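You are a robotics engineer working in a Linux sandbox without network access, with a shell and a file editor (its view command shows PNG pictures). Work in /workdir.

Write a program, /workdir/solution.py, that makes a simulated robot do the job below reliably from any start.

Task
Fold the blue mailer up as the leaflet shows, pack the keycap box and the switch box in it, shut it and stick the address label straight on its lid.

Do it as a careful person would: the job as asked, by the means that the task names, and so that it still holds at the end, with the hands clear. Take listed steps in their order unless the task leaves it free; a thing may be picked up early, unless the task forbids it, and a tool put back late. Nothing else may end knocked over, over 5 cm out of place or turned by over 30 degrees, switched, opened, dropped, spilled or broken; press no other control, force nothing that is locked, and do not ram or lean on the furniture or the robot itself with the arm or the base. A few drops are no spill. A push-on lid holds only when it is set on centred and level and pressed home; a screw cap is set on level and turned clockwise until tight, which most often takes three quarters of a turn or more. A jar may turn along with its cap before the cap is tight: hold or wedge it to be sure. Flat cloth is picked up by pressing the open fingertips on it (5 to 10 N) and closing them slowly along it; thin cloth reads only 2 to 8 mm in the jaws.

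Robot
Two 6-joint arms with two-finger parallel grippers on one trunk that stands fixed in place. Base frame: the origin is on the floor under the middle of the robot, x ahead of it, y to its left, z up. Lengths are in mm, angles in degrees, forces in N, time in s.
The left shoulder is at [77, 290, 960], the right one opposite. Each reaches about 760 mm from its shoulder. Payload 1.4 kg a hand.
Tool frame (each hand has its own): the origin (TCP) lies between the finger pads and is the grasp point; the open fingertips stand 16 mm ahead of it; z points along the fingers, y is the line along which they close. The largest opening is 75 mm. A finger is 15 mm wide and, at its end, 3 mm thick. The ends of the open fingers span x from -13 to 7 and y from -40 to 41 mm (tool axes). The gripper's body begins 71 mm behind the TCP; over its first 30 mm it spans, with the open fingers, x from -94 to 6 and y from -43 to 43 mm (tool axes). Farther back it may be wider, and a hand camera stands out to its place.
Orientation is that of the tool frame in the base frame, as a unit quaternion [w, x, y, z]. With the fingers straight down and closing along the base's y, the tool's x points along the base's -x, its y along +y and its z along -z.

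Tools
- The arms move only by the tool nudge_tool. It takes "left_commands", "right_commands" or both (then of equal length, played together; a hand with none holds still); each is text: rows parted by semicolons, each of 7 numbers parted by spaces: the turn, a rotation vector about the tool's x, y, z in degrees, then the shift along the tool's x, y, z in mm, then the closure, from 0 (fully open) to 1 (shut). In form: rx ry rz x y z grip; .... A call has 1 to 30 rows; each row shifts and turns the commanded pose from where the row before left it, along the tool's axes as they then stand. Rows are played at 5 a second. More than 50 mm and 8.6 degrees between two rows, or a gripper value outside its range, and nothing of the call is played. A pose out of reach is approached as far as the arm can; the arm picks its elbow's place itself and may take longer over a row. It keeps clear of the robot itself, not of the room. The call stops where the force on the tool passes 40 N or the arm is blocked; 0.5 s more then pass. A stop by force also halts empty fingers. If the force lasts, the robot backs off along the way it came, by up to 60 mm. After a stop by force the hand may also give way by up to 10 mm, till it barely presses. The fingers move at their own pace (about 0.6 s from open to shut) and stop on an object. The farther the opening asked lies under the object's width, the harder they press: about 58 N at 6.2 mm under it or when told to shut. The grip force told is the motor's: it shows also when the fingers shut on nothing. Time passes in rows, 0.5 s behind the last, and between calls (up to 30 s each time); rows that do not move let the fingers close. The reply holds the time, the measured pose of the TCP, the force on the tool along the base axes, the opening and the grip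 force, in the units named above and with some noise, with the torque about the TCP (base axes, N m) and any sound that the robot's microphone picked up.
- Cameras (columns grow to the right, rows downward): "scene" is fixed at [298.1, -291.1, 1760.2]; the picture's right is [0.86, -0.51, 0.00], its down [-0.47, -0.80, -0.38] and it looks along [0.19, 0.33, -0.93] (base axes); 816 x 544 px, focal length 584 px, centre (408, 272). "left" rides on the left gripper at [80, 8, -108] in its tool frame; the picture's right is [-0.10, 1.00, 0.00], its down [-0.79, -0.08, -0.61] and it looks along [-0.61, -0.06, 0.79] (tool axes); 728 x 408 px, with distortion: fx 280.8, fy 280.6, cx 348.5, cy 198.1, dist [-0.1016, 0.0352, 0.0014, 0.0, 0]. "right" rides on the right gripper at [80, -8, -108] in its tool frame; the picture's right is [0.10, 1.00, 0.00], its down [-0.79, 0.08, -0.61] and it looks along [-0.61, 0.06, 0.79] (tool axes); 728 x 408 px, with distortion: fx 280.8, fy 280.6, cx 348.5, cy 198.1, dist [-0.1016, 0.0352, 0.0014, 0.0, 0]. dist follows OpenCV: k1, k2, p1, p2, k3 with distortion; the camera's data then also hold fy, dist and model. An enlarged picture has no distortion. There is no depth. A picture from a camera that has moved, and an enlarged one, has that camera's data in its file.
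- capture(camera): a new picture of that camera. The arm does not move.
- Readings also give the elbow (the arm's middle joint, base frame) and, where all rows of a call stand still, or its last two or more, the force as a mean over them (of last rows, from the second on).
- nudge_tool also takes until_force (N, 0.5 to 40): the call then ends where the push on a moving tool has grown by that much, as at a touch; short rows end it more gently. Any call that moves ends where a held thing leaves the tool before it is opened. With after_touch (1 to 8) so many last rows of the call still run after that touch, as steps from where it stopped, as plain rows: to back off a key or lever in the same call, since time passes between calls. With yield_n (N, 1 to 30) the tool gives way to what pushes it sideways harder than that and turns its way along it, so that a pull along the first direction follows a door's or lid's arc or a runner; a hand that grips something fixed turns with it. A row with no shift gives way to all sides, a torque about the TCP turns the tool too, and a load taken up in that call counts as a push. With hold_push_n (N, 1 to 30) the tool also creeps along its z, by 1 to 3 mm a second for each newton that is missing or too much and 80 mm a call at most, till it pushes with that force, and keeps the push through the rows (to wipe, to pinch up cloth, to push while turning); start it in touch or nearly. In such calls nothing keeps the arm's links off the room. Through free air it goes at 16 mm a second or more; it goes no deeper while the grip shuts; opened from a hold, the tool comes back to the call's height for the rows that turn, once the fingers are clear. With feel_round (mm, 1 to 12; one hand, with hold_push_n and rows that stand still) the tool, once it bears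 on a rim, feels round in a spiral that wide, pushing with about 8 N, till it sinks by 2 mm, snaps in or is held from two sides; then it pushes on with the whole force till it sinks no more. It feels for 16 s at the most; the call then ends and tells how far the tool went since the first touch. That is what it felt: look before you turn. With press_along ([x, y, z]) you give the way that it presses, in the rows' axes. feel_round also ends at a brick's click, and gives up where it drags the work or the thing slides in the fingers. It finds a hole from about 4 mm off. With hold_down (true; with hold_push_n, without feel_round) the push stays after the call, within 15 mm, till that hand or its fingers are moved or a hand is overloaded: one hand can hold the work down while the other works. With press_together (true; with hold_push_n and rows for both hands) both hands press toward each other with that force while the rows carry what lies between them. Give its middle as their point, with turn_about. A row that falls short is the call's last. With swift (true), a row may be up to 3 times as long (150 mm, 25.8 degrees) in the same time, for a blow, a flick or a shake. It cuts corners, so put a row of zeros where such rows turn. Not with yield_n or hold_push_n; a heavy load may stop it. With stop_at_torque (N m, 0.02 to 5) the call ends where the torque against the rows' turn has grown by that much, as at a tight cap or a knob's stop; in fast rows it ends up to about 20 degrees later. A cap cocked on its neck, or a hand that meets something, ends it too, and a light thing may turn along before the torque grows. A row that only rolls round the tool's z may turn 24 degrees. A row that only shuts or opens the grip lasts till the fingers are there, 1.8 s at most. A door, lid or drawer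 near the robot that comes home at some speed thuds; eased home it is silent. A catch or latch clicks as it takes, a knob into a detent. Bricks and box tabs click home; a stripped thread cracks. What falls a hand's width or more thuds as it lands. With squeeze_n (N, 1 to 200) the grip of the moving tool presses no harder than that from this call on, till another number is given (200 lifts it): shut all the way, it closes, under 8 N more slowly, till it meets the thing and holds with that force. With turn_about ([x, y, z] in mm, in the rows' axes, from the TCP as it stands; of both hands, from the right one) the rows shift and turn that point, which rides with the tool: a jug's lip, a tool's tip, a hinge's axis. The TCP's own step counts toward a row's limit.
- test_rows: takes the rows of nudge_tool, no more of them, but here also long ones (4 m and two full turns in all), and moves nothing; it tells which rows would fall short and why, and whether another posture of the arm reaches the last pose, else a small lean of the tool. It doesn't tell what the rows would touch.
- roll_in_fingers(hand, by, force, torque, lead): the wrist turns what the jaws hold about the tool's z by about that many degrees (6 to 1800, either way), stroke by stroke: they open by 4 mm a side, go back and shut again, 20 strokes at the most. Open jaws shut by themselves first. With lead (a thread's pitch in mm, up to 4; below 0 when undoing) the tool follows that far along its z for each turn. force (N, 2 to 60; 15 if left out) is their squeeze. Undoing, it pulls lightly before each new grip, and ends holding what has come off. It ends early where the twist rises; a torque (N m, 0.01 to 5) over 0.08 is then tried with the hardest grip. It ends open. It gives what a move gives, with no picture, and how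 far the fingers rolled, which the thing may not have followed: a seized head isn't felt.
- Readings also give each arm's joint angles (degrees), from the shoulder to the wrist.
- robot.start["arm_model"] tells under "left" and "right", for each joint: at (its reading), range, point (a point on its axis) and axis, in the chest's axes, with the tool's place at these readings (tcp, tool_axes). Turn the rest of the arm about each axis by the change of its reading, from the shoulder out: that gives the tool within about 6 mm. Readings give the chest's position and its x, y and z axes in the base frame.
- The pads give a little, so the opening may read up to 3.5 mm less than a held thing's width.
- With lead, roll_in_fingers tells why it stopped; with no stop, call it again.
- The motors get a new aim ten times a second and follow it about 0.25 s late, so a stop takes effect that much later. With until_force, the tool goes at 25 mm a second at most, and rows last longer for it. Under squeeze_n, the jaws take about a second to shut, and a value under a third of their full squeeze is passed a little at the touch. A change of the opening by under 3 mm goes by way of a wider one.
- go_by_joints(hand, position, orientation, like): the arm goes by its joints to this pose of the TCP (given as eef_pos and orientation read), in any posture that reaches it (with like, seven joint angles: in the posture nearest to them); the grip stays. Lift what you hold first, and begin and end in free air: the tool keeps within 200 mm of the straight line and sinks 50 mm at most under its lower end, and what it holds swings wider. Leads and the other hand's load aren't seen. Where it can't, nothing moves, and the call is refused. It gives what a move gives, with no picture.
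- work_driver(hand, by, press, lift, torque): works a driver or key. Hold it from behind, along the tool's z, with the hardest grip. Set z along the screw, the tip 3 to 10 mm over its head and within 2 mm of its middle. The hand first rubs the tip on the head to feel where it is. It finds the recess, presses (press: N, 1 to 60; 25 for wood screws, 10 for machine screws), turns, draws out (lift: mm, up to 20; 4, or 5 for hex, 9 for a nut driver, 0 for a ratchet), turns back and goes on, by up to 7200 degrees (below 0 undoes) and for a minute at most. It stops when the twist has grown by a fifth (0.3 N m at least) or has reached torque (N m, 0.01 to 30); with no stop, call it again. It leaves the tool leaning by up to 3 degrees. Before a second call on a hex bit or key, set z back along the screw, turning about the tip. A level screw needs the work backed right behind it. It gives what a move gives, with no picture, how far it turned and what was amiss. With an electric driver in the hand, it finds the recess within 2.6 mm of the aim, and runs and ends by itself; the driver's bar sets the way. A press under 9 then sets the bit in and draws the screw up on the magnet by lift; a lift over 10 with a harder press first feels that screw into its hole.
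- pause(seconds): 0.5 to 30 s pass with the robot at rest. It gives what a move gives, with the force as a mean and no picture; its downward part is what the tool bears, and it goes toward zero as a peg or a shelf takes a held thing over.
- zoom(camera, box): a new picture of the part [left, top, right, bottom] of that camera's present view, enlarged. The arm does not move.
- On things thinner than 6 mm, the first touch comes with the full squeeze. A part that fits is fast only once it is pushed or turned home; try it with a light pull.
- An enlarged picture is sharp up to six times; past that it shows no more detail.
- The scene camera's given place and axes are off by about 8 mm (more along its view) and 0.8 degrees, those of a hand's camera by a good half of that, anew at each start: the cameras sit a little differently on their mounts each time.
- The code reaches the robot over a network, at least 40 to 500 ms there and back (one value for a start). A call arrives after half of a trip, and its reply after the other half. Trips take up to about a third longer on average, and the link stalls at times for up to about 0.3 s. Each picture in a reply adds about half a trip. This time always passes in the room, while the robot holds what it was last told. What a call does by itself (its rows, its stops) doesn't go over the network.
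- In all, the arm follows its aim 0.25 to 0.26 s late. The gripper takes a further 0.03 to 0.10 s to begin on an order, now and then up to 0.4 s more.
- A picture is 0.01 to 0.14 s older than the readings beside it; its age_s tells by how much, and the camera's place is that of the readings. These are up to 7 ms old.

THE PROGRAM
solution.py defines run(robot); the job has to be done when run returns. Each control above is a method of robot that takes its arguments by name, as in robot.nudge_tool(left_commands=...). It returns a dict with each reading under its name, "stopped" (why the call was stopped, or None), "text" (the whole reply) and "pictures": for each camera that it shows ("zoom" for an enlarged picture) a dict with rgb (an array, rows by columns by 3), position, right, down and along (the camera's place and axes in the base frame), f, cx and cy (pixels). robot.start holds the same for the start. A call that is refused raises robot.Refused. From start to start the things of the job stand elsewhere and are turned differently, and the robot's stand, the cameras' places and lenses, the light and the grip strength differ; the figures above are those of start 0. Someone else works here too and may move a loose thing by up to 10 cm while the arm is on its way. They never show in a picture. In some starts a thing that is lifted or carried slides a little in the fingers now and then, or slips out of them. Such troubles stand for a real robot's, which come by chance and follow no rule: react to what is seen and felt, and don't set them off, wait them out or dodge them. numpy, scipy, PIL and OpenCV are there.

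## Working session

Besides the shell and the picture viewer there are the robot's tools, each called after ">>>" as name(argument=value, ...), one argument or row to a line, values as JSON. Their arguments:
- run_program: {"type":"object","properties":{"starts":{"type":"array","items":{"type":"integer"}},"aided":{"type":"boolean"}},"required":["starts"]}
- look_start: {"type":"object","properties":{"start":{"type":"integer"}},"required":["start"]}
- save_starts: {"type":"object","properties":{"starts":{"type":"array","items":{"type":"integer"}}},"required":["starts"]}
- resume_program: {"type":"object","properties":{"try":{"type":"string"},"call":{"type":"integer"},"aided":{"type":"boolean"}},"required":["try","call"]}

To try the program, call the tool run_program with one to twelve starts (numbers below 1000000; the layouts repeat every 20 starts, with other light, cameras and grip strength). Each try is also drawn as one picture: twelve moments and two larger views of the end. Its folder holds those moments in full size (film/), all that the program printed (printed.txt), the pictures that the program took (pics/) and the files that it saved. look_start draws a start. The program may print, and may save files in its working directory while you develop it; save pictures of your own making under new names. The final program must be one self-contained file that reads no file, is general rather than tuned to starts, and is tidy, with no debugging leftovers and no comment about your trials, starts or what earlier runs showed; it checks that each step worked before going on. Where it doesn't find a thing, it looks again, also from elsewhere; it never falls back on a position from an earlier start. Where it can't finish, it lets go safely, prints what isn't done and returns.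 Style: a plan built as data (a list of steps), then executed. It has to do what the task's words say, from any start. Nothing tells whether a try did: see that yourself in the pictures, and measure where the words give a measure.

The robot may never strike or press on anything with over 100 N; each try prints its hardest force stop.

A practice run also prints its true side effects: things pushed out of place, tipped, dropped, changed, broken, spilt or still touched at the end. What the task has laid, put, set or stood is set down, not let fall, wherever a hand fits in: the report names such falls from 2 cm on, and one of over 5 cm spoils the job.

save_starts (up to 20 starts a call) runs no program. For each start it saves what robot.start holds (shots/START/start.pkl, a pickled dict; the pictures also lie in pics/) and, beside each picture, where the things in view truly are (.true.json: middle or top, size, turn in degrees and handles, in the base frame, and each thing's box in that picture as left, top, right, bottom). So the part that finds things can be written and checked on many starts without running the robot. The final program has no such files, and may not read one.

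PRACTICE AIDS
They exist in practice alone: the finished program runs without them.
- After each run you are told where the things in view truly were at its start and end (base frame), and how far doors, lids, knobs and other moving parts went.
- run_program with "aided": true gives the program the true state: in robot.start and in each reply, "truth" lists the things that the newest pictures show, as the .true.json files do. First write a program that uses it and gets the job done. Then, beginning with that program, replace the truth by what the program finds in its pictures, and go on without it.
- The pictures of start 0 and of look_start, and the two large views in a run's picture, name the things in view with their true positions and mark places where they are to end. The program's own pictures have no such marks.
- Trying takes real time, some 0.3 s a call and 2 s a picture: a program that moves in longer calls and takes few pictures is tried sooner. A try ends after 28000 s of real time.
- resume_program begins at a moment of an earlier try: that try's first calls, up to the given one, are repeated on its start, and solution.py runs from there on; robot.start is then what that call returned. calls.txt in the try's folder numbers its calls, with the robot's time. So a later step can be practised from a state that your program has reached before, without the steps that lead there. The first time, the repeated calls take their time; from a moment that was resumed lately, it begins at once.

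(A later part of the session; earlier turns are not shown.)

```bash
cd /workdir && head -c 29000 src/job.py
```

```text
# ---------------------------------------------------------------- the steps

LOOSE = [*BOXES, "label"]
WALL_ANGLES = np.arange(0, 100, 2.0)
TUCK_BENDING = ("tuck", 48, (40, 30))
LID_OUTCOMES = [{"lid": angle, "tuck": 88 if angle > 60 else 66} for angle in (90, 72, 55, 38, 20)]


def box_block(name, top):
    size = BOXES[name][0]
    return Block(top @ pose(p=(0, 0, -size[2] / 2)), size)


def feeder_block(label):
    return Block(label @ pose(p=(0, LABEL_TO_FEEDER, -FEEDER[2] / 2)), FEEDER)


def while_held(side, aims, hold):
    """The work of making a stroke while the other hand has a hold."""
    return [(side, aims, hold.aim), (hold.side, hold.way, None)]


def label_work(pin, grip):
    side, _, lean = grip
    laying, other = label_laying(side, lean), OTHER[side]
    return [(side, laying + [laying[-1].but(-40 * Y)], None), (other, label_hold(other, pin).way, laying[-1])]


class Job(Bench):
    """The steps of the job. Each raises Trouble unless it has seen, heard or felt that it worked."""

    def __init__(self, robot):
        super().__init__(robot)
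        self.cramped = False
        self.side_views = {}    # pictures that show what each parked arm hides
        self.shut_site = self.labelling = self.label_site = None

    def attempt(self, name, step, arguments, again=False):
        """Try a step once; gives whether it worked."""
        try:
            if again:
                self.recover()
            step(self, *arguments)
        except (Trouble, self.robot.Refused) as trouble:
            self.cramped = isinstance(trouble, NoRoom)
            print(f"Could not {name}: {trouble}.")
            return False
        finally:
            self.berth = NO_LOAD
        self.doubts, self.least_room, self.shyness = [{}], LEAST_ROOM, 0.0
        return True

    def recover(self):
        """Get ready to try a step again."""
        self.belief.loosen("mailer", (10, 10, 4))
        if "clutter" in self.things and not self.locate():
            raise Trouble("the mailer can't be made out")
        self.doubts, view = [{}], self.picture("scene")
        for name in self.things.keys() & LOOSE:
            self.spot(name, view)
        if self.cramped:
            self.make_room()

    def make_room(self):
        """A flat blank gets its tuck flap stood up, by which it can be turned. Else the boxes are set aside, and less room must do."""
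        with contextlib.suppress(NoRoom):
            if self.angle("front") < 60 and self.angle("tuck") < 40:
                return self.bend_flap(*TUCK_BENDING)
        self.least_room = max(self.least_room - 3, 4 * LEAST_ROOM - self.shyness)
        try:
            self.clear_boxes(150)
        except Trouble:
            self.berth = NO_LOAD
            self.let_go()

    def find_blank(self):
        for side in SIGN:
            self.reset(side, self.parking[side])
        view = self.picture("scene")
        T, _ = find_mailer(view, self.camera(view), standing(WORKSPACE), {}, 320, np.arange(-180, 180, 4))
        self.belief.expect("mailer", site_of(T), (8, 8, 3))
        if not self.look("scene"):
            raise Trouble("the flat mailer isn't in sight")
        self.survey(view)

    def spot(self, name, view, site=WORKSPACE):
        """Note where a box or the label is, if a picture shows it round a site; gives whether it does."""
        if name in BOXES:
            top, match = find_box(view, self.camera(view), standing(site, BOXES[name][0][2]), name, 450)
            found = {name: box_block(name, top)} if match > 0.6 else {}
        else:
            label, match = find_label(view, self.camera(view), standing(site, FEEDER[2]), 420, np.arange(-180, 180, 6), True)
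            found = {"feeder": feeder_block(label), name: Block(label, (*LABEL, 10))} if match > 0.72 else {}
        self.things.update(found)
        return bool(found)

    def survey(self, view=None):
        """Find what else stands on the table."""
        view = view or self.picture("scene")
        for other in self.side_views.values():
            view.fill_in(other)
        for name in LOOSE:
            self.spot(name, view)
        panels = [apply(self.belief.mailer(), EDGES[name][0]) for name in PANELS]
        things = [thing.corners() for name, thing in self.things.items() if name != "clutter"]
        self.things["clutter"] = Clutter(view, self.camera(view), panels, things)

    def find_things(self):
        """Survey the table anew, search for what is hidden, and slide boxes off the blank."""
        self.survey()
        hidden = [name for name in LOOSE if name not in self.things]
        for name in hidden:
            if name in BOXES:
                self.sight_box(name)
            else:
                self.sight_label()
        if hidden:
            self.let_go()
            self.survey()
        for _ in range(2):
            self.clear_boxes(8)

    def sight_fingertips(self, side):
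        """Hold the open fingertips over the blank till the hand's camera sees them plainly."""
        for y, lean, azimuth in itertools.product((50, 0), (-8, 8, 22), (90, 60, 120, 20)):
            sight = 60 * np.tan(np.radians(31 + lean))
            aim = hand(side, (sight * sin(azimuth), y - sight * cos(azimuth), 60), (azimuth, 0, lean), JAWS)
            if self.margin(side, [aim], self.belief.mailer()) > 10:
                self.reach(side, [aim])
                if self.see_fingertips(side):
                    return
                self.look(side)
                self.belief.loosen(side + " mount", (1, 1, 1, 0.1, 0.1, 0.1))
        raise Trouble(f"the {side} hand's camera doesn't see the fingertips")

    def calibrate(self, side):
        """Look at the blank from several sides, to learn where the hand truly is."""
        self.sight_fingertips(side)
        self.side_views[side] = self.picture("scene")
        stances = itertools.product((-60, -15, 30, 75, 120), (-28, 0, 30), (-8, 15, 42))
        poses = np.array([self.belief.mailer() @ hand(side, (0, 60, 0), stance).back(100).T for stance in stances])
        joints, room = inverse(side, poses)[0], self.margin(side, [Aim(np.eye(4), JAWS)], poses)
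        novelty = np.where(np.minimum(room, clearance(arm_balls(side, joints, JAWS), [TABLE]) - 15) > 12, 1000.0, -1)
        looks = int(self.look(side))
        for _ in range(10):
            novelty = np.minimum(novelty, np.linalg.norm((joints - self.arms[side].q) * (1, 1, 1, 1, 1.5, 0.4), axis=1))
            self.reach(side, [Aim(np.eye(4), JAWS)], poses[novelty.argmax()])
            looks += self.look(side)
            if looks > 5:
                return self.park(side)
        raise Trouble(f"the {side} hand's camera didn't see enough")

    def handles(self):
        """The holds by which the mailer can be moved as it now is: grips if there is room for one, else fingertips pressed on it."""
        grips = [wall_hold(side) for side in SIGN if self.angle("front") > 60]
        grips += [tuck_hold(side, self.belief.angles()) for side in SIGN if self.angle("front") <= 60 and self.angle("tuck") > 40]
        grips += [lid_hold(side, lean, self.belief.angles()) for side in SIGN for lean in LID_LEANS
                  if self.angle("back") > 62 and self.angle(side + " wing") < 30]
        grips += [tuck_end_hold(side, lean, self.belief.angles()) for side in SIGN for lean in TUCK_LEANS
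                  if "back" in self.belief.locked and self.angle("lid") < 30 < self.angle("tuck")]
        if self.angle("lid") > 75:
            return [top_hold(side) for side, arm in self.arms.items() if not len(arm.load)]
        if any(self.angle("back") > 30 or self.margin(grip.side, grip.way, self.belief.mailer()) > 0 for grip in grips):
            return grips
        return [floor_hold(side) for side in SIGN]

    def rate(self, work, *choices, dragged=False):
        """The best score that a site has for some work, and the arguments, one of each choice, that give it."""
        best, chosen = -40.0, None
        for arguments in itertools.product(*choices):
            site = self.site_for(work(*arguments), dragged, best + 1)
            if site:
                best, chosen = site.score, arguments
        return best, chosen

    def choose(self, work, *choices):
        """The arguments with which some work is best done; earlier ones count for more."""
        _, chosen = self.rate(work, *choices, dragged=not any(self.exits.values()) and self.handles()[0].force > 0)
        if chosen is None:
            raise NoRoom
        return chosen

    def shift(self, work, place):
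        """Move the mailer to a site for some work; in two stages if no handle can be reached both here and there."""
        def move(handle, work):
            self.take_hold(handle)
            self.carry(handle.side, work + [(handle.side, handle.way, None)])
            self.leave(handle.side, handle.aim.opening)

        handles, frames = self.handles(), np.array([self.belief.mailer(), standing(place)])
        rooms = np.array([self.margin(handle.side, handle.way, frames) for handle in handles]).clip(max=16)
        for i in np.argsort(-rooms.min(1), kind="stable"):
            handle = handles[i]
            if rooms[i, 0] > self.least_room and self.site_for(work + [(handle.side, handle.way, None)], handle.force > 0):
                return move(handle, work)
        first, last = (handles[i] for i in (rooms + rooms[:, ::-1] / 20).argmax(0))
        move(first, [(last.side, last.way, None)])
        move(last, work)

    def bring(self, work, hold=None):
        """Move the mailer to where there is room for some work, and take a hold on it there. Gives whether it had to be moved."""
        work = work + ([(hold.side, hold.way, None)] if hold else [])
        now, handles = self.belief.mailer(), self.handles()
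        site = self.site_for(work, handles[0].force > 0)
        if not site:
            raise NoRoom
        carries = hold and any(np.allclose(hold.aim.T, handle.aim.T) for handle in handles) and self.margin(hold.side, hold.way, now) > 3
        elsewhere = not np.allclose(site.place, site_of(now))
        if elsewhere and not carries:
            self.shift(work, site.place)
        if hold:
            self.take_hold(hold)
        if carries:
            self.carry(hold.side, work)
        return elsewhere

    def bend_flap(self, flap, enough, tilts):
        """Nip a flap between its edge and its crease and lever it up, a little higher each time."""
        def work(tilt, x, side):
            return [(side, nip_landing(side, flap, x)[::3] + [nip(side, flap, x, tilt)], None)]

        manners = itertools.cycle(((-5, 12), (-4, 10), (-5.5, 14), (-4.5, 8), (-3.3, 12), (-6.5, 12)))
        slant, squeeze = next(manners)
        for count in range(20):
            before = self.angle(flap)
            if before >= enough:
                return
            if not count or self.site_for(work(tilt, x, side), stay=True).room < self.least_room:
                tilt, x, side = self.choose(work, tilts, (25, -25), SIGN)
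                self.bring(work(tilt, x, side))
                self.approach(side, nip_landing(side, flap, x))
            landing, levering = nip_landing(side, flap, x, slant), nip_levering(side, flap, x, slant, tilt)
            self.reach(side, landing + levering[::5])
            self.exits[side] = [(0, 0, 0), (0, 0, 55)]
            self.stroke(side, landing, 100)
            if before < 12:
                self.grasp(side, levering[0], squeeze, 44)
            with contextlib.suppress(Stopped):
                self.pinch(side, levering, squeeze)
            opening = min(self.arms[side].opening + 10, JAWS)
            self.stroke(side, [levering[-1].but(3 * Z, opening), levering[-1].but(15 * Z, opening), landing[0]], 150)
            self.exits[side] = []
            self.belief.loosen(flap, 10)
            self.inspect(side, {flap: WALL_ANGLES})
            if self.angle(flap) < before + 3:
                slant, squeeze = next(manners)
        raise Trouble("the flap doesn't stay up")

    def push_front(self):
        """Push the front wall in as far as it goes, so that it springs back to upright. Gives the hand that pushed."""
        def work(stance, lean, side):
            return while_held(side, front_push(side, lean, now)[::2], braced_hold(OTHER[side], stance))

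        now = self.angle("front")
        stance, lean, side = self.choose(work, ((15, 48, 5), (0, 36, -5)), (16, 28), SIGN)
        way = front_push(side, lean, now)
        self.bring(work(stance, lean, side), braced_hold(OTHER[side], stance))
        self.approach(side, way)
        self.doubts = [{"front": angle} for angle in (20, 40, 60, 80)]
        self.belief.expect("front", 82, 6)
        self.stroke(side, way[:-4], 50)
        for aim in way[-4:]:
            self.stroke(side, [aim], 50)
        self.wait(6)
        self.stroke(side, [way[-5].but(-4 * Y), way[-5].but((0, -20, 45))], 300)
        self.leave(OTHER[side])
        return side

    def raise_front(self):
        camera = self.push_front() if self.angle("front") < 73 else "left"
        self.confirm(camera, ["front"], 73, 96, "the front wall leans out")

    def lead_lid(self, first, last, seconds):
        """Lead the lid by its tuck flap along a part of its arc, keep it there and come back with it."""
        def work(stance, lean, side, first=first, last=last):
            return while_held(side, lid_arc(side, lean)[last:first:-2], flap_hold(OTHER[side], stance))

        def gripping(side):
            return [(side, tuck_hold(side, self.belief.angles()).way, None)]

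        choices = ((0, 32, 22), (0, 32, -5)), (3, 18)
        side = next((side for side, arm in self.arms.items() if self.exits[side] and not arm.aim.force.any()), None)
        if not side:
            side = max(SIGN, key=lambda side: self.rate(gripping, [side])[0] + self.rate(work, *choices, [side], [4], [11])[0])
            self.bring([], tuck_hold(side, self.belief.angles()))
        stance, lean, _ = self.choose(work, *choices, [side])
        arc = lid_arc(side, lean)
        self.carry(side, work(stance, lean, side))
        self.take_hold(flap_hold(OTHER[side], stance))
        self.doubts = [{"back": back, "lid": 4, "tuck": tuck} for back in (0, 20, 40, 60, 80) for tuck in (10, 50)]
        with contextlib.suppress(Stopped):
            self.stroke(side, arc[first:last + 1], 100)
        self.wait(seconds)
        self.stroke(side, [aim.but() for aim in arc[last - 1:last // 2:-1]], 150)
        return side

    def lift_lid(self):
        """Bend the back wall till the lid stays clear of the table."""
        side = self.lead_lid(0, 7, 2)
        for crease, angle, spread in (("back", 58, 5), ("lid", 3, 4), ("tuck", 47, 5)):
            self.belief.expect(crease, angle, spread)
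        self.park(OTHER[side])

    def raise_back(self):
        """Lead the lid over to the front as far as it goes, so that the back wall springs back to upright."""
        side = self.lead_lid(4, 11, 9)
        self.exits[side] = [(0, 0, 0), (0, -22, 55)]
        self.leave(side)
        for crease, angle, spread in (("back", 80, 5), ("lid", 6, 4), ("tuck", 12, 10)):
            self.belief.expect(crease, angle, spread)
        self.leave(OTHER[side])
        self.peer(side, apply(self.belief.mailer(), (0, 0, 70)))
        self.confirm(side, ["back"], 74, 96, "the back wall leans out")

    def fold_ears(self, side):
        """Sweep the ears of one side in, while the other hand holds the front wall upright."""
        other = OTHER[side]
        held = wall_grip(other, 88).but(force=(0, 0, -4))
        sweeps = {"front": ear_sweep(side, "front", 88), "back": ear_sweep(side, "back", self.angle("back"))}
        self.bring([(side, sweeps["front"] + sweeps["back"], held)], wall_hold(other))
        self.stroke(other, [held])
        self.belief.expect("front", 88, 2)
        for wall, sweep in sweeps.items():
            ear = f"{side} {wall} ear"
            if self.angle(ear) < 82:
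                self.approach(side, sweep)
                self.stroke(side, sweep)
                self.wait(4)
                self.stroke(side, [aim.but() for aim in sweep[-2:3:-1]] + [sweep[4].but(mirrored(side, (30, 0, 50)))], 150)
                self.belief.expect(ear, 90, 8)
                self.belief.loosen("mailer", (2, 2, 1.5))
        self.leave(other)
        self.belief.expect("front", 81, 2)
        self.belief.expect("back", 68, 5)
        self.peer(other, apply(self.belief.mailer(), mirrored(side, (30, 0, 50))))
        self.confirm(other, [f"{side} {wall} ear" for wall in sweeps], 80, 120, "an ear sprang back")

    def press_home(self, side):
        """Squeeze a rolled side flat, ease the jaws till it swells a little, and slide them down it till its tab is heard to click."""
        clicks = self.clicks
        for count in range(6):
            with contextlib.suppress(Stopped):
                if count:
                    self.pinch(side, [side_grip(side, 11)] * 6, 60)
                    self.stroke(side, [side_grip(side, 11, 14), side_grip(side, 26, 14)])
                tight = self.pinch(side, [side_grip(side, 21)] * 6, 60)
                if tight < 5:
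                    break
                for squeeze in (7, 5, 3.5):
                    if self.pinch(side, [side_grip(side, 21)] * 2, squeeze) > tight + 0.25:
                        break
                self.stroke(side, [side_grip(side, height, 0, force) for height, force in ((15, 3), (10, 8), (9, 13), (9, 13), (9, 13))], 40)
            if self.clicks > clicks:
                return
        raise Trouble("the side's tab didn't click home")

    def fold_side(self, side):
        """Tip the mailer by its lid, get under a side's flap, roll it over the ears and push it home."""
        def held(lean):
            """The lid stays back till the flap is past its wing."""
            back = self.angle("back")
            return lid_grip(other, lean, back, min(self.angle("lid"), 86 - back))

        def upright(lean):
            return lid_grip(other, lean, 89, 11 * first).but(force=-0.5 * Z)

        def straightening(lean):
            return [lid_grip(other, lean, 90, lid) for lid in ((-19, 0) if first else (0,))]

        def work(lean):
            return [(side, under + roll[:-4:2], held(lean)), (side, roll[-5::2] + [side_grip(side, 9, 0, 10)], upright(lean)),
                    (other, [held(lean).placed(side_lifted(side, 13)), upright(lean), *straightening(lean)] + lid_hold(other, lean, self.belief.angles()).way, None)]

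        other, creases = OTHER[side], [f"{side} {part}" for part in ("outer", "top", "inner")]
        if creases[0] in self.belief.locked:
            return
        flat, roll = bool(self.angle(side + " outer") < 20), flap_roll(side, self.angle(side + " inner") > 25)
        first, under = "back" not in self.belief.locked, under_flap(side) if flat else [roll[0].back(40)]
        lean, = self.choose(work, LID_LEANS)
        self.bring(work(lean), lid_hold(other, lean, self.belief.angles()))
        self.reach(side, under)
        if flat:
            self.stroke(other, [held(lean).placed(side_lifted(side, 13))])
            self.stroke(side, under)
        self.stroke(other, [held(lean).but(force=-0.5 * Z)])
        self.doubts = [dict(zip(creases, angles)) for angles in ((3, 1, 1), (40, 2, 2), (53, 47, 57), (90, 81, 99))]
        self.lead(side, under[-1:] + roll[:-4], 60)
        self.stroke(other, [upright(lean)])
        self.stroke(side, roll[-4:], 60)
        self.exits[side] = [(0, 0, 4), (0, -25, 70)]
        self.press_home(side)
        self.doubts = [{}]
        for crease, angle in zip(creases + ["back", side + " front ear", side + " back ear"], (89.6, 83, 96, 90.5, 89.5, 89.5)):
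            self.belief.lock(crease, angle)
        self.stroke(other, straightening(lean), 120)
        self.belief.expect("lid", 0, 3)
        self.leave(side)
        self.leave(other)
        self.inspect(side)

    def views_of_table(self, name):
        """Pictures in which a thing may show, each with the site that it looks at: first the scene camera's, then the hands'."""
        self.unshade(apply(standing(WORKSPACE), np.mgrid[-350:351:50, -250:251:50, 0:1].reshape(3, -1).T), 0.05)
        yield self.picture("scene"), WORKSPACE
        last = [self.things[name].T[:2, 3]] if name in self.things else []
        places = last + [apply(self.belief.mailer(), 140 * Y)[:2], (500, 220), (500, -220), (300, 220), (300, -220)]
        for (x, y), skip in itertools.product(places, (2, 0)):
            side = "left" if y > 0 else "right"
            if self.peer(side, (x, y, TABLE_Z), 200, skip):
                yield self.picture(side), (x, y, -90)

    def sight_box(self, name, moved=False):
        """Find a box. One behind the lid is left to be seen on the way to it; for one that is nowhere, the mailer is moved."""
        raised = np.array([(*point, 30) for point in self.card() if point[2] > TABLE_Z + 65]).reshape(-1, 4)
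        for view, site in self.views_of_table(name):
            if self.spot(name, view, site):
                return
            if not moved and name in self.things and shaded(self.camera(view)[:3, 3], self.things[name].corners(), raised).any():
                return
        self.berth = raised[::8] + (0, 0, 0, 30)
        self.bring([])
        raise Trouble(f"the {name} isn't in sight")

    def approach_box(self, name, side, aim, frame):
        """Reach an aim over a box and see from there where the box is."""
        self.reach(side, [aim.but(opening=70)], frame)
        view = self.picture(side)
        top, match = find_box(view, self.camera(view), standing(site_of(frame), BOXES[name][0][2]), name, 130)
        if match < 0.55 or np.abs(wrap(site_of(top) - site_of(frame))).max() > 20:
            self.sight_box(name, moved=True)
            raise Trouble(f"the {name} isn't where it was")
        self.things[name], self.arms[side].frame = box_block(name, top), standing(site_of(top))

    def box_shifts(self, name):
        """The shifts that take a box along a clear way to an open place; the first is none."""
        def free(shifts):
            points = apply(standing(site_of(self.things[name].T) + shifts, 10), rim)
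            return np.min([block.distance(points).min(-1) for block in blocks] + [self.support(points)], 0)

        blocks, shifts = self.blocks(but=name), np.mgrid[-160:161:20, -160:161:20, 0:1].reshape(3, -1).T
        rim = np.mgrid[-1:2, -2:3, 0:1].reshape(3, -1).T * np.divide(BOXES[name][0], (2, 4, 1))
        clear = np.min([free(share * shifts) for share in np.linspace(0.1, 0.9, 6)], 0) > min(free(0) - 1, 12)
        return np.r_[[(0, 0, 0)], shifts[clear & (free(shifts) > 12)]]

    def slide_box(self, name, worth):
        """Drag a box under the fingertips, to the site that is worth most."""
        def room(hold, shifts):
            return self.margin(hold.side, hold.way, standing(now + shifts), blocks=blocks)

        now, blocks, shifts = site_of(self.things[name].T), self.blocks(but=name), self.box_shifts(name)
        values = worth(now + shifts) - np.linalg.norm(shifts, axis=1) / 20
        stances = itertools.product(range(-90, 181, 30), (0, -20, 20), (0, -20, 20, 40))
        holds = [box_press(side, stance, y) for stance in stances for side in SIGN for y in (0, -15, 15)]
        holds = sorted(holds, key=lambda hold: -min(room(hold, 0), 14) - hold.aim.T[2, 3] / 8)[:24:2]
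        rooms = np.array([np.min([room(hold, share * shifts) for share in np.linspace(0, 1, 4)], 0).clip(max=14) for hold in holds])
        row, column = np.unravel_index((np.minimum(rooms, 5 * rooms) + values).argmax(), rooms.shape)
        hold, shift = holds[row], shifts[column]
        if rooms[row, column] < 3 * self.least_room:
            raise Trouble(f"the {name} can't be reached")
        if shift.any():
            self.approach_box(name, hold.side, hold.way[0], standing(now))
            self.close_on(hold)
            self.drag(hold.side, [now, now + shift])
            self.things[name].T[:3, 3] += shift
            self.leave(hold.side)
            self.sight_box(name)

    def set_aside(self, name):
        """Lift a box and set it down out of the mailer's way, where it can be picked up again."""
        side, frame, lean = self.grip_for(name, "left")
        shifts, card = self.box_shifts(name), np.concatenate([self.card(), apply(standing(USUAL_SITE), card_points({}))])
        away = cdist((frame[:3, 3] + shifts)[:, :2], card[:, :2]).min(1).clip(max=140)
        rooms = self.margin(side, box_picking(side, lean), standing(site_of(frame) + shifts), blocks=self.box_obstacles(name))
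        shift = shifts[(away / 4 + 2 * rooms.clip(max=16) - np.linalg.norm(shifts, axis=1) / 20).argmax()]
        if shift.any():
            self.pick_box(name, side, frame, lean)
            self.arms[side].origin = self.arms[side].origin.but(shift)
            self.let_go()
            self.sight_box(name)
            self.inspect("scene")

    def clear_boxes(self, distance):
        """Set those boxes aside that lie within a distance of the mailer."""
        for name in BOXES:
            if name in self.things and not self.is_packed(name) and self.things[name].distance(self.card()).min() < distance:
                self.sight_box(name)
                self.set_aside(name)
        self.berth = NO_LOAD

    def is_packed(self, name):
        corners = apply(inv(self.belief.mailer()) @ self.things[name].T, rectangle(*BOXES[name][0][:2]))
        return (np.abs(corners[:, :2]) < (79, 56)).all()

    def pick_box(self, name, side, frame, lean):
        size, aim, arm = BOXES[name][0], box_grip(side, lean, 70), self.arms[side]
        self.approach_box(name, side, aim.but(45 * Z), frame)
        self.stroke(side, [aim.but(30 * Z), aim], 100)
        self.settle(side)
        if abs(self.grasp(side, aim.but(opening=0), 16, 30) - size[0]) > 4:
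            self.stroke(side, [aim, aim.but(45 * Z)], 200)
            raise Trouble(f"the {name} isn't between the jaws")
        arm.load, arm.origin = Block(inv(arm.aim.T) @ self.things.pop(name).T, size).balls(), arm.aim
        self.stroke(side, [aim.but(35 * Z, 0)])

    def put_box(self, name, side, way):
        arm = self.arms[side]
        self.approach(side, way)
        if arm.opening < BOXES[name][0][0] - 5:
            arm.load = NO_LOAD
            raise Trouble(f"the {name} slipped out")
        self.stroke(side, way)
        self.release(side, arm.frame[:3, :3] @ (0, -15, 80))
        self.belief.loosen("mailer", (6, 6, 3))

    def box_obstacles(self, name, mailer=True):
        """What the hand that picks a box up has to keep clear of. A flat blank isn't in its way."""
        return self.blocks(but=name) if mailer and self.angle("front") > 20 else [self.things[other] for other in self.things if other != name]

    def grip_for(self, name, half, slides=3):
        """The hand, frame and lean with which a box can be picked up. The mailer gives way to that grip; else the box is slid."""
        def rooms(sites, mailer=True):
            blocks = self.box_obstacles(name, mailer)
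            return np.array([self.margin(side, box_picking(side, lean), standing(sites + turn * Z), blocks=blocks) for side, turn, lean in grips])

        def best(mailer):
            site = site_of(self.things[name].T)
            side, turn, lean = grips[(rooms(site, mailer).clip(max=15) + rooms(site).clip(max=15) / 20).argmax()]
            frame = standing(site + turn * Z)
            self.berth = np.concatenate([self.balls(side, aim.placed(frame)) for aim in box_picking(side, lean)])
            return rooms(site, mailer).max(), (side, frame, lean)

        grips = list(itertools.product((half, OTHER[half]), (0, 180), (33, 27, 40)))
        if best(True)[0] < 8 <= best(False)[0]:
            with contextlib.suppress(NoRoom):
                self.bring([])
        for _ in range(slides):
            if best(True)[0] < 8:
                self.slide_box(name, lambda sites: rooms(sites).max(0).clip(max=25))
        room, grip = best(True)
        if slides and room < 0:
            raise Trouble(f"the {name} can't be gripped")
        return grip

    def pack(self, name, half):
        """Lay a box in one half of the mailer."""
        size = BOXES[name][0]
        if name in self.things and not self.is_packed(name):
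            self.grip_for(name, half, slides=0)
        self.sight_box(name)
        for _ in range(4):
            if self.is_packed(name):
                del self.things[name]
                return
            side, frame, lean = self.grip_for(name, half)
            way = box_lowering(side, lean, size, half)
            if self.margin(side, way, self.belief.mailer()) < 4 and self.bring([(side, way, None)]):
                self.sight_box(name)
                continue
            self.pick_box(name, side, frame, lean)
            self.put_box(name, side, way)
      
```

```bash
cd /workdir && tail -c +29001 src/job.py
```

```text
      self.peer(side, apply(self.belief.mailer(), (0, 0, 50)))
            self.inspect(side)
            view = self.picture(side)
            top, match = find_box(view, self.camera(view), self.belief.mailer() @ pose(p=(0, 0, size[2] + CARD / 2)), name, 40)
            self.things[name] = box_block(name, top)
            if match < 0.5:
                self.sight_box(name)
        raise Trouble(f"the {name} doesn't lie in the mailer")

    def fold_tuck(self):
        """Lean the lid forward and sweep its tuck flap over with one finger."""
        def leaning(lean, side):
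            return lid_grip(OTHER[side], lean, 90, 17).but(force=-2 * Z)

        def work(lean, side):
            held = leaning(lean, side)
            return [(side, tuck_sweep(side, 16), held), (OTHER[side], [held] + lid_hold(OTHER[side], lean, self.belief.angles()).way, None)]

        lean, side = self.choose(work, (69, -48), SIGN)
        other, sweep = OTHER[side], tuck_sweep(side, 16)
        self.bring(work(lean, side), lid_hold(other, lean, self.belief.angles()))
        self.doubts = [{"lid": 8, "tuck": tuck} for tuck in (5, 35, 65)]
        self.stroke(other, [leaning(lean, side)])
        self.belief.expect("lid", 20, 3)
        self.belief.loosen("mailer", (4, 4, 2))
        self.look("scene")
        self.reach(side, sweep)
        self.stroke(side, sweep, 70)
        self.exits[side] = [(0, 0, 0), (0, 0, 60)]
        self.wait(2)
        self.leave(side, JAWS)
        self.leave(other)
        self.belief.expect("lid", 10, 5)
        self.belief.expect("tuck", 66, 6)
        self.confirm(other, ["tuck"], 50, 100, "the tuck flap sprang back")

    def fold_wing(self, side):
        """Sweep a wing round and pinch it to the lid. The other hand keeps the lid back, so that the wing clears the side wall."""
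        def held(lean):
            return tuck_grip(other, lean, lid, self.angle("tuck")).but(force=-1.5 * Z)

        def work(lean, other_lean):
            return [(side, wing_sweep(side, lean, lid)[::2] + wing_exit(side, lean, lid), held(other_lean)),
                    (other, [held(other_lean)] + tuck_end_hold(other, other_lean, self.belief.angles()).way, None)]

        other, wing, lid = OTHER[side], side + " wing", self.angle("lid") - 4
        if self.angle(wing) >= 88:
            return self.confirm(other, [wing], 84, 120, "the wing sprang back")
        lean, other_lean = self.choose(work, LID_LEANS, TUCK_LEANS)
        sweep, shut = wing_sweep(side, lean, lid), wing_grip(side, lean, lid)
        self.bring(work(lean, other_lean), tuck_end_hold(other, other_lean, self.belief.angles()))
        self.stroke(other, [held(other_lean)])
        self.approach(side, sweep)
        self.doubts = [{"lid": 6, wing: angle} for angle in (0, 50, 96)]
        self.lead(side, sweep, 70)
        self.pinch(side, [sweep[-1].toward(shut, share) for share in np.linspace(0.15, 1, 7)], 200)
        self.wait(1.5)
        self.stroke(side, wing_exit(side, lean, lid), 120)
        self.leave(other)
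        self.belief.expect(wing, 95, 6)
        self.belief.expect("lid", 6, 4)
        self.confirm(other, [wing], 84, 120, "the wing sprang back")

    def tuck_in(self):
        """Take the lid and its bent tuck flap between the fingertips, and lead them down till the flap is behind the front wall."""
        def work(side):
            return [(side, tuck_sweep(side, lid, tuck) + lid_closing(side, lid) + front_squaring(side), None)]

        for side in SIGN:
            if self.angle("lid") < 30 and self.angle(side + " wing") < 84:
                self.fold_wing(side)
        lid, tuck = self.angle("lid"), self.angle("tuck")
        side, = self.choose(work, SIGN)
        self.bring(work(side))
        self.approach(side, tuck_sweep(side, lid, tuck) + lid_closing(side, lid))
        self.doubts = LID_OUTCOMES
        self.stroke(side, tuck_sweep(side, lid, tuck), 60)
        self.stroke(side, lid_closing(side, lid), 60)
        self.exits[side] = [(0, 0, 4), (0, 0, 60)]
        return side

    def lid_is_down(self, side):
        """Whether a look along the lid from low at one side shows the lid all over the mailer, and no card above its front."""
        def colours(grid):
            pixels = view.project(apply(inv(self.camera(view)) @ self.belief.mailer(), mirrored(side, grid.reshape(3, -1).T)))[None]
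            return view.sample(pixels)[view.shows(pixels)]

        aims = [hand(side, (70, -40, 85), (azimuth, 0, lean), JAWS) for lean in (40, 28) for azimuth in (90, 70)]
        aim = max(aims, key=lambda aim: min(self.margin(side, [aim], self.belief.mailer()), 8))
        with contextlib.suppress(Trouble):
            self.reach(side, [aim])
            view = self.picture(side)
            top, above = colours(np.mgrid[-65:61:5, -40:41:5, 58:59]), colours(np.mgrid[-66:-55:5, -44:-33:5, 70:71])
            return (is_teal(top) | is_orange(top)).sum() < 5 and (~is_blue(above)).sum() > 5
        return False

    def shut(self):
        """Tuck the lid in, keep it pressed, and see that it stays down by itself."""
        if self.angle("lid") < 62:
            side = self.tuck_in()
        else:
            side = max(SIGN, key=lambda side: self.margin(side, squaring_hold(side).way, self.belief.mailer()))
            self.take_hold(squaring_hold(side))
        self.doubts = LID_OUTCOMES
        self.stroke(side, front_squaring(side))
        self.wait(5)
        self.leave(side, 60)
        self.belief.loosen("mailer", (8, 8, 3))
        self.inspect(side, outcomes=LID_OUTCOMES)
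        if self.angle("lid") < 30:
            self.confirm(side, ["left wing", "right wing"], 84, 120, "a wing has caught on the wall")
        if self.angle("lid") < 62 or not (self.lid_is_down(side) or self.lid_is_down(OTHER[side])):
            raise Trouble("the lid isn't shut")
        for crease, angle in (("lid", 91), ("tuck", 88), ("left wing", 95), ("right wing", 95)):
            self.belief.lock(crease, angle)
        self.shut_site = self.belief.get("mailer").copy()

    def sight_label(self):
        if not any(self.spot("label", view, site) for view, site in self.views_of_table("label")):
            raise Trouble("the label isn't in sight")

    def peel_label(self, side, stance):
        """Scoop the label's free end up with the lower finger, pinch it and peel it off the feeder."""
        def sighting():
            view = self.picture(side)
            label, match = find_label(view, self.camera(view), self.things["label"].T, 30, np.arange(-12, 13, 4))
            return range_label(view, self.camera(view), label), match

        arm, scoop = self.arms[side], label_scoop(side, stance)
        self.reach(side, scoop, self.things["label"].T)
        arm.frame, match = sighting()
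        if match < 0.55:
            raise Trouble("the label isn't where it was")
        self.stroke(side, scoop[1:3], 60)
        self.settle(side)
        self.stroke(side, scoop[3:], 40)
        self.pinch(side, [label_grip(side, stance, -24, z, opening) for z, opening in ((2, 20), (4, 14), (5, 9), (6, 4), (7, 0), (7, 0), (7, 0))], 20)
        for y, z in ((-20, 35), (-25, 75)):
            with contextlib.suppress(Stopped):
                self.stroke(side, [label_grip(side, stance, y, z)], 40)
        if sighting()[1] > 0.55:
            raise Trouble("the label stayed on the feeder")
        hanging = arm.frame @ pose(rot((-95 - stance[1], 0, 0)), (0, -25, 75)) @ pose(p=27 * Y)
        arm.load, arm.origin = Block(inv(arm.aim.T) @ hanging, self.things.pop("label").size).balls(), None

    def take_label(self):
        """Take the label in a grip with which it can be laid on the lid. A lid by which the mailer was dragged is shut anew."""
        def room(grip):
            side, tilt, lean = grip
            blocks = [thing for name, thing in self.things.items() if name not in ("label", "feeder")]
            return self.margin(side, label_scoop(side, (90, tilt, lean)), self.things["label"].T, blocks=blocks)

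        self.sight_label()
        grips = itertools.product(SIGN, (-58, -52, -45), range(-30, 41, 10))
        grips = sorted(grips, key=lambda grip: abs(grip[2] - 10) / 8 + grip[1] / 3 - min(room(grip), 12))
        self.labelling = self.choose(label_work, PIN_STANCES, [grip for grip in grips[:5] if room(grip) > self.least_room])
        side, tilt, lean = self.labelling[1]
        self.bring(label_work(*self.labelling))
        if np.linalg.norm((self.belief.get("mailer") - self.shut_site)[:2]) > 10:
            self.shut()
        self.peel_label(side, (90, tilt, lean))

    def label_on_lid(self):
        """Where the label lies on the lid, and how far it is turned."""
        lid = self.belief.mailer() @ pose(p=LID_TOP * Z)
        for name in ("scene", *SIGN):
            if name == "scene" or self.peer(name, lid[:3, 3]):
                view = self.picture(name, self.card() if name == "scene" else None, 30)
                label, match = find_label(view, self.camera(view), lid, 50, np.arange(-40, 41, 4))
                if match > 0.55:
                    return site_of(inv(lid) @ label)
        raise Trouble("the label isn't on the lid")

    def lay_label(self):
        """Lay the label on the lid, and pin it there with the other hand while the jaws let go."""
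        pin, (side, _, lean) = self.labelling
        arm, other, laying = self.arms[side], OTHER[side], label_laying(side, lean)
        if len(arm.load):
            if self.site_for(label_work(*self.labelling), stay=True).room < 2 * self.least_room:
                self.bring(label_work(*self.labelling))
            self.approach(side, laying)
            self.stroke(side, laying, 40)
            arm.load, self.exits[side] = NO_LOAD, [(0, 0, 0), (0, -9, -5), (0, -31, 0), (0, -40, 35)]
            with contextlib.suppress(Trouble):
                self.reach(other, label_hold(other, pin).way, arm.frame)
                self.close_on(label_hold(other, pin))
            self.stroke(side, [laying[-1].but(opening=10)], 40)
            self.park(side)
        self.let_go()
        self.inspect("scene")
        self.label_site = self.label_on_lid()

    def press_label(self):
        """Press the label on from end to end, and see that it lies straight."""
        x, y, _ = self.label_site
        for along in (26, 0, -26):
            presses = [top_hold(side, x, y + along, 34, 6) for side in SIGN]
            press = max(presses, key=lambda press: min(self.margin(press.side, press.way, self.belief.mailer()), 6))
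            self.take_hold(press)
            self.leave(press.side)
        self.let_go()
        self.inspect("scene")
        if (np.abs(self.label_on_lid()) > (41, 11, 6)).any():
            raise Trouble("the label doesn't lie straight on the lid")


PLAN = [
    ("find the mailer", Job.find_blank, ()),
    ("calibrate the left arm", Job.calibrate, ("left",)),
    ("calibrate the right arm", Job.calibrate, ("right",)),
    ("find the boxes and the label", Job.find_things, ()),
    ("bend the front wall's edge up", Job.bend_flap, ("front", 11, (22, 18))),
    ("raise the front wall", Job.raise_front, ()),
    ("stand the tuck flap up", Job.bend_flap, TUCK_BENDING),
    ("lift the lid", Job.lift_lid, ()),
    ("raise the back wall", Job.raise_back, ()),
    ("fold the left ears in", Job.fold_ears, ("left",)),
    ("fold the right ears in", Job.fold_ears, ("right",)),
    ("fold the left side", Job.fold_side, ("left",)),
    ("fold the right side", Job.fold_side, ("right",)),
    ("pack the keycap box", Job.pack, ("keycap box", "left")),
    ("pack the switch box", Job.pack, ("switch box", "right")),
    ("fold the tuck flap over", Job.fold_tuck, ()),
    ("fold the right wing in", Job.fold_wing, ("right",)),
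    ("fold the left wing in", Job.fold_wing, ("left",)),
    ("shut the lid", Job.shut, ()),
    ("take the label", Job.take_label, ()),
    ("lay the label on the lid", Job.lay_label, ()),
    ("press the label on", Job.press_label, ()),
]


TRIES = 10


def run(robot):
    job = Job(robot)
    for number, (name, step, arguments) in enumerate(PLAN):
        if not any(job.attempt(name, step, arguments, again=count > 0) for count in range(TRIES)):
            job.attempt("let go", Job.let_go, ())
            print("Not done: " + "; ".join(name for name, _, _ in PLAN[number:]) + ".")
            return
    print("Done: the mailer is folded, packed, shut and labelled.")
```

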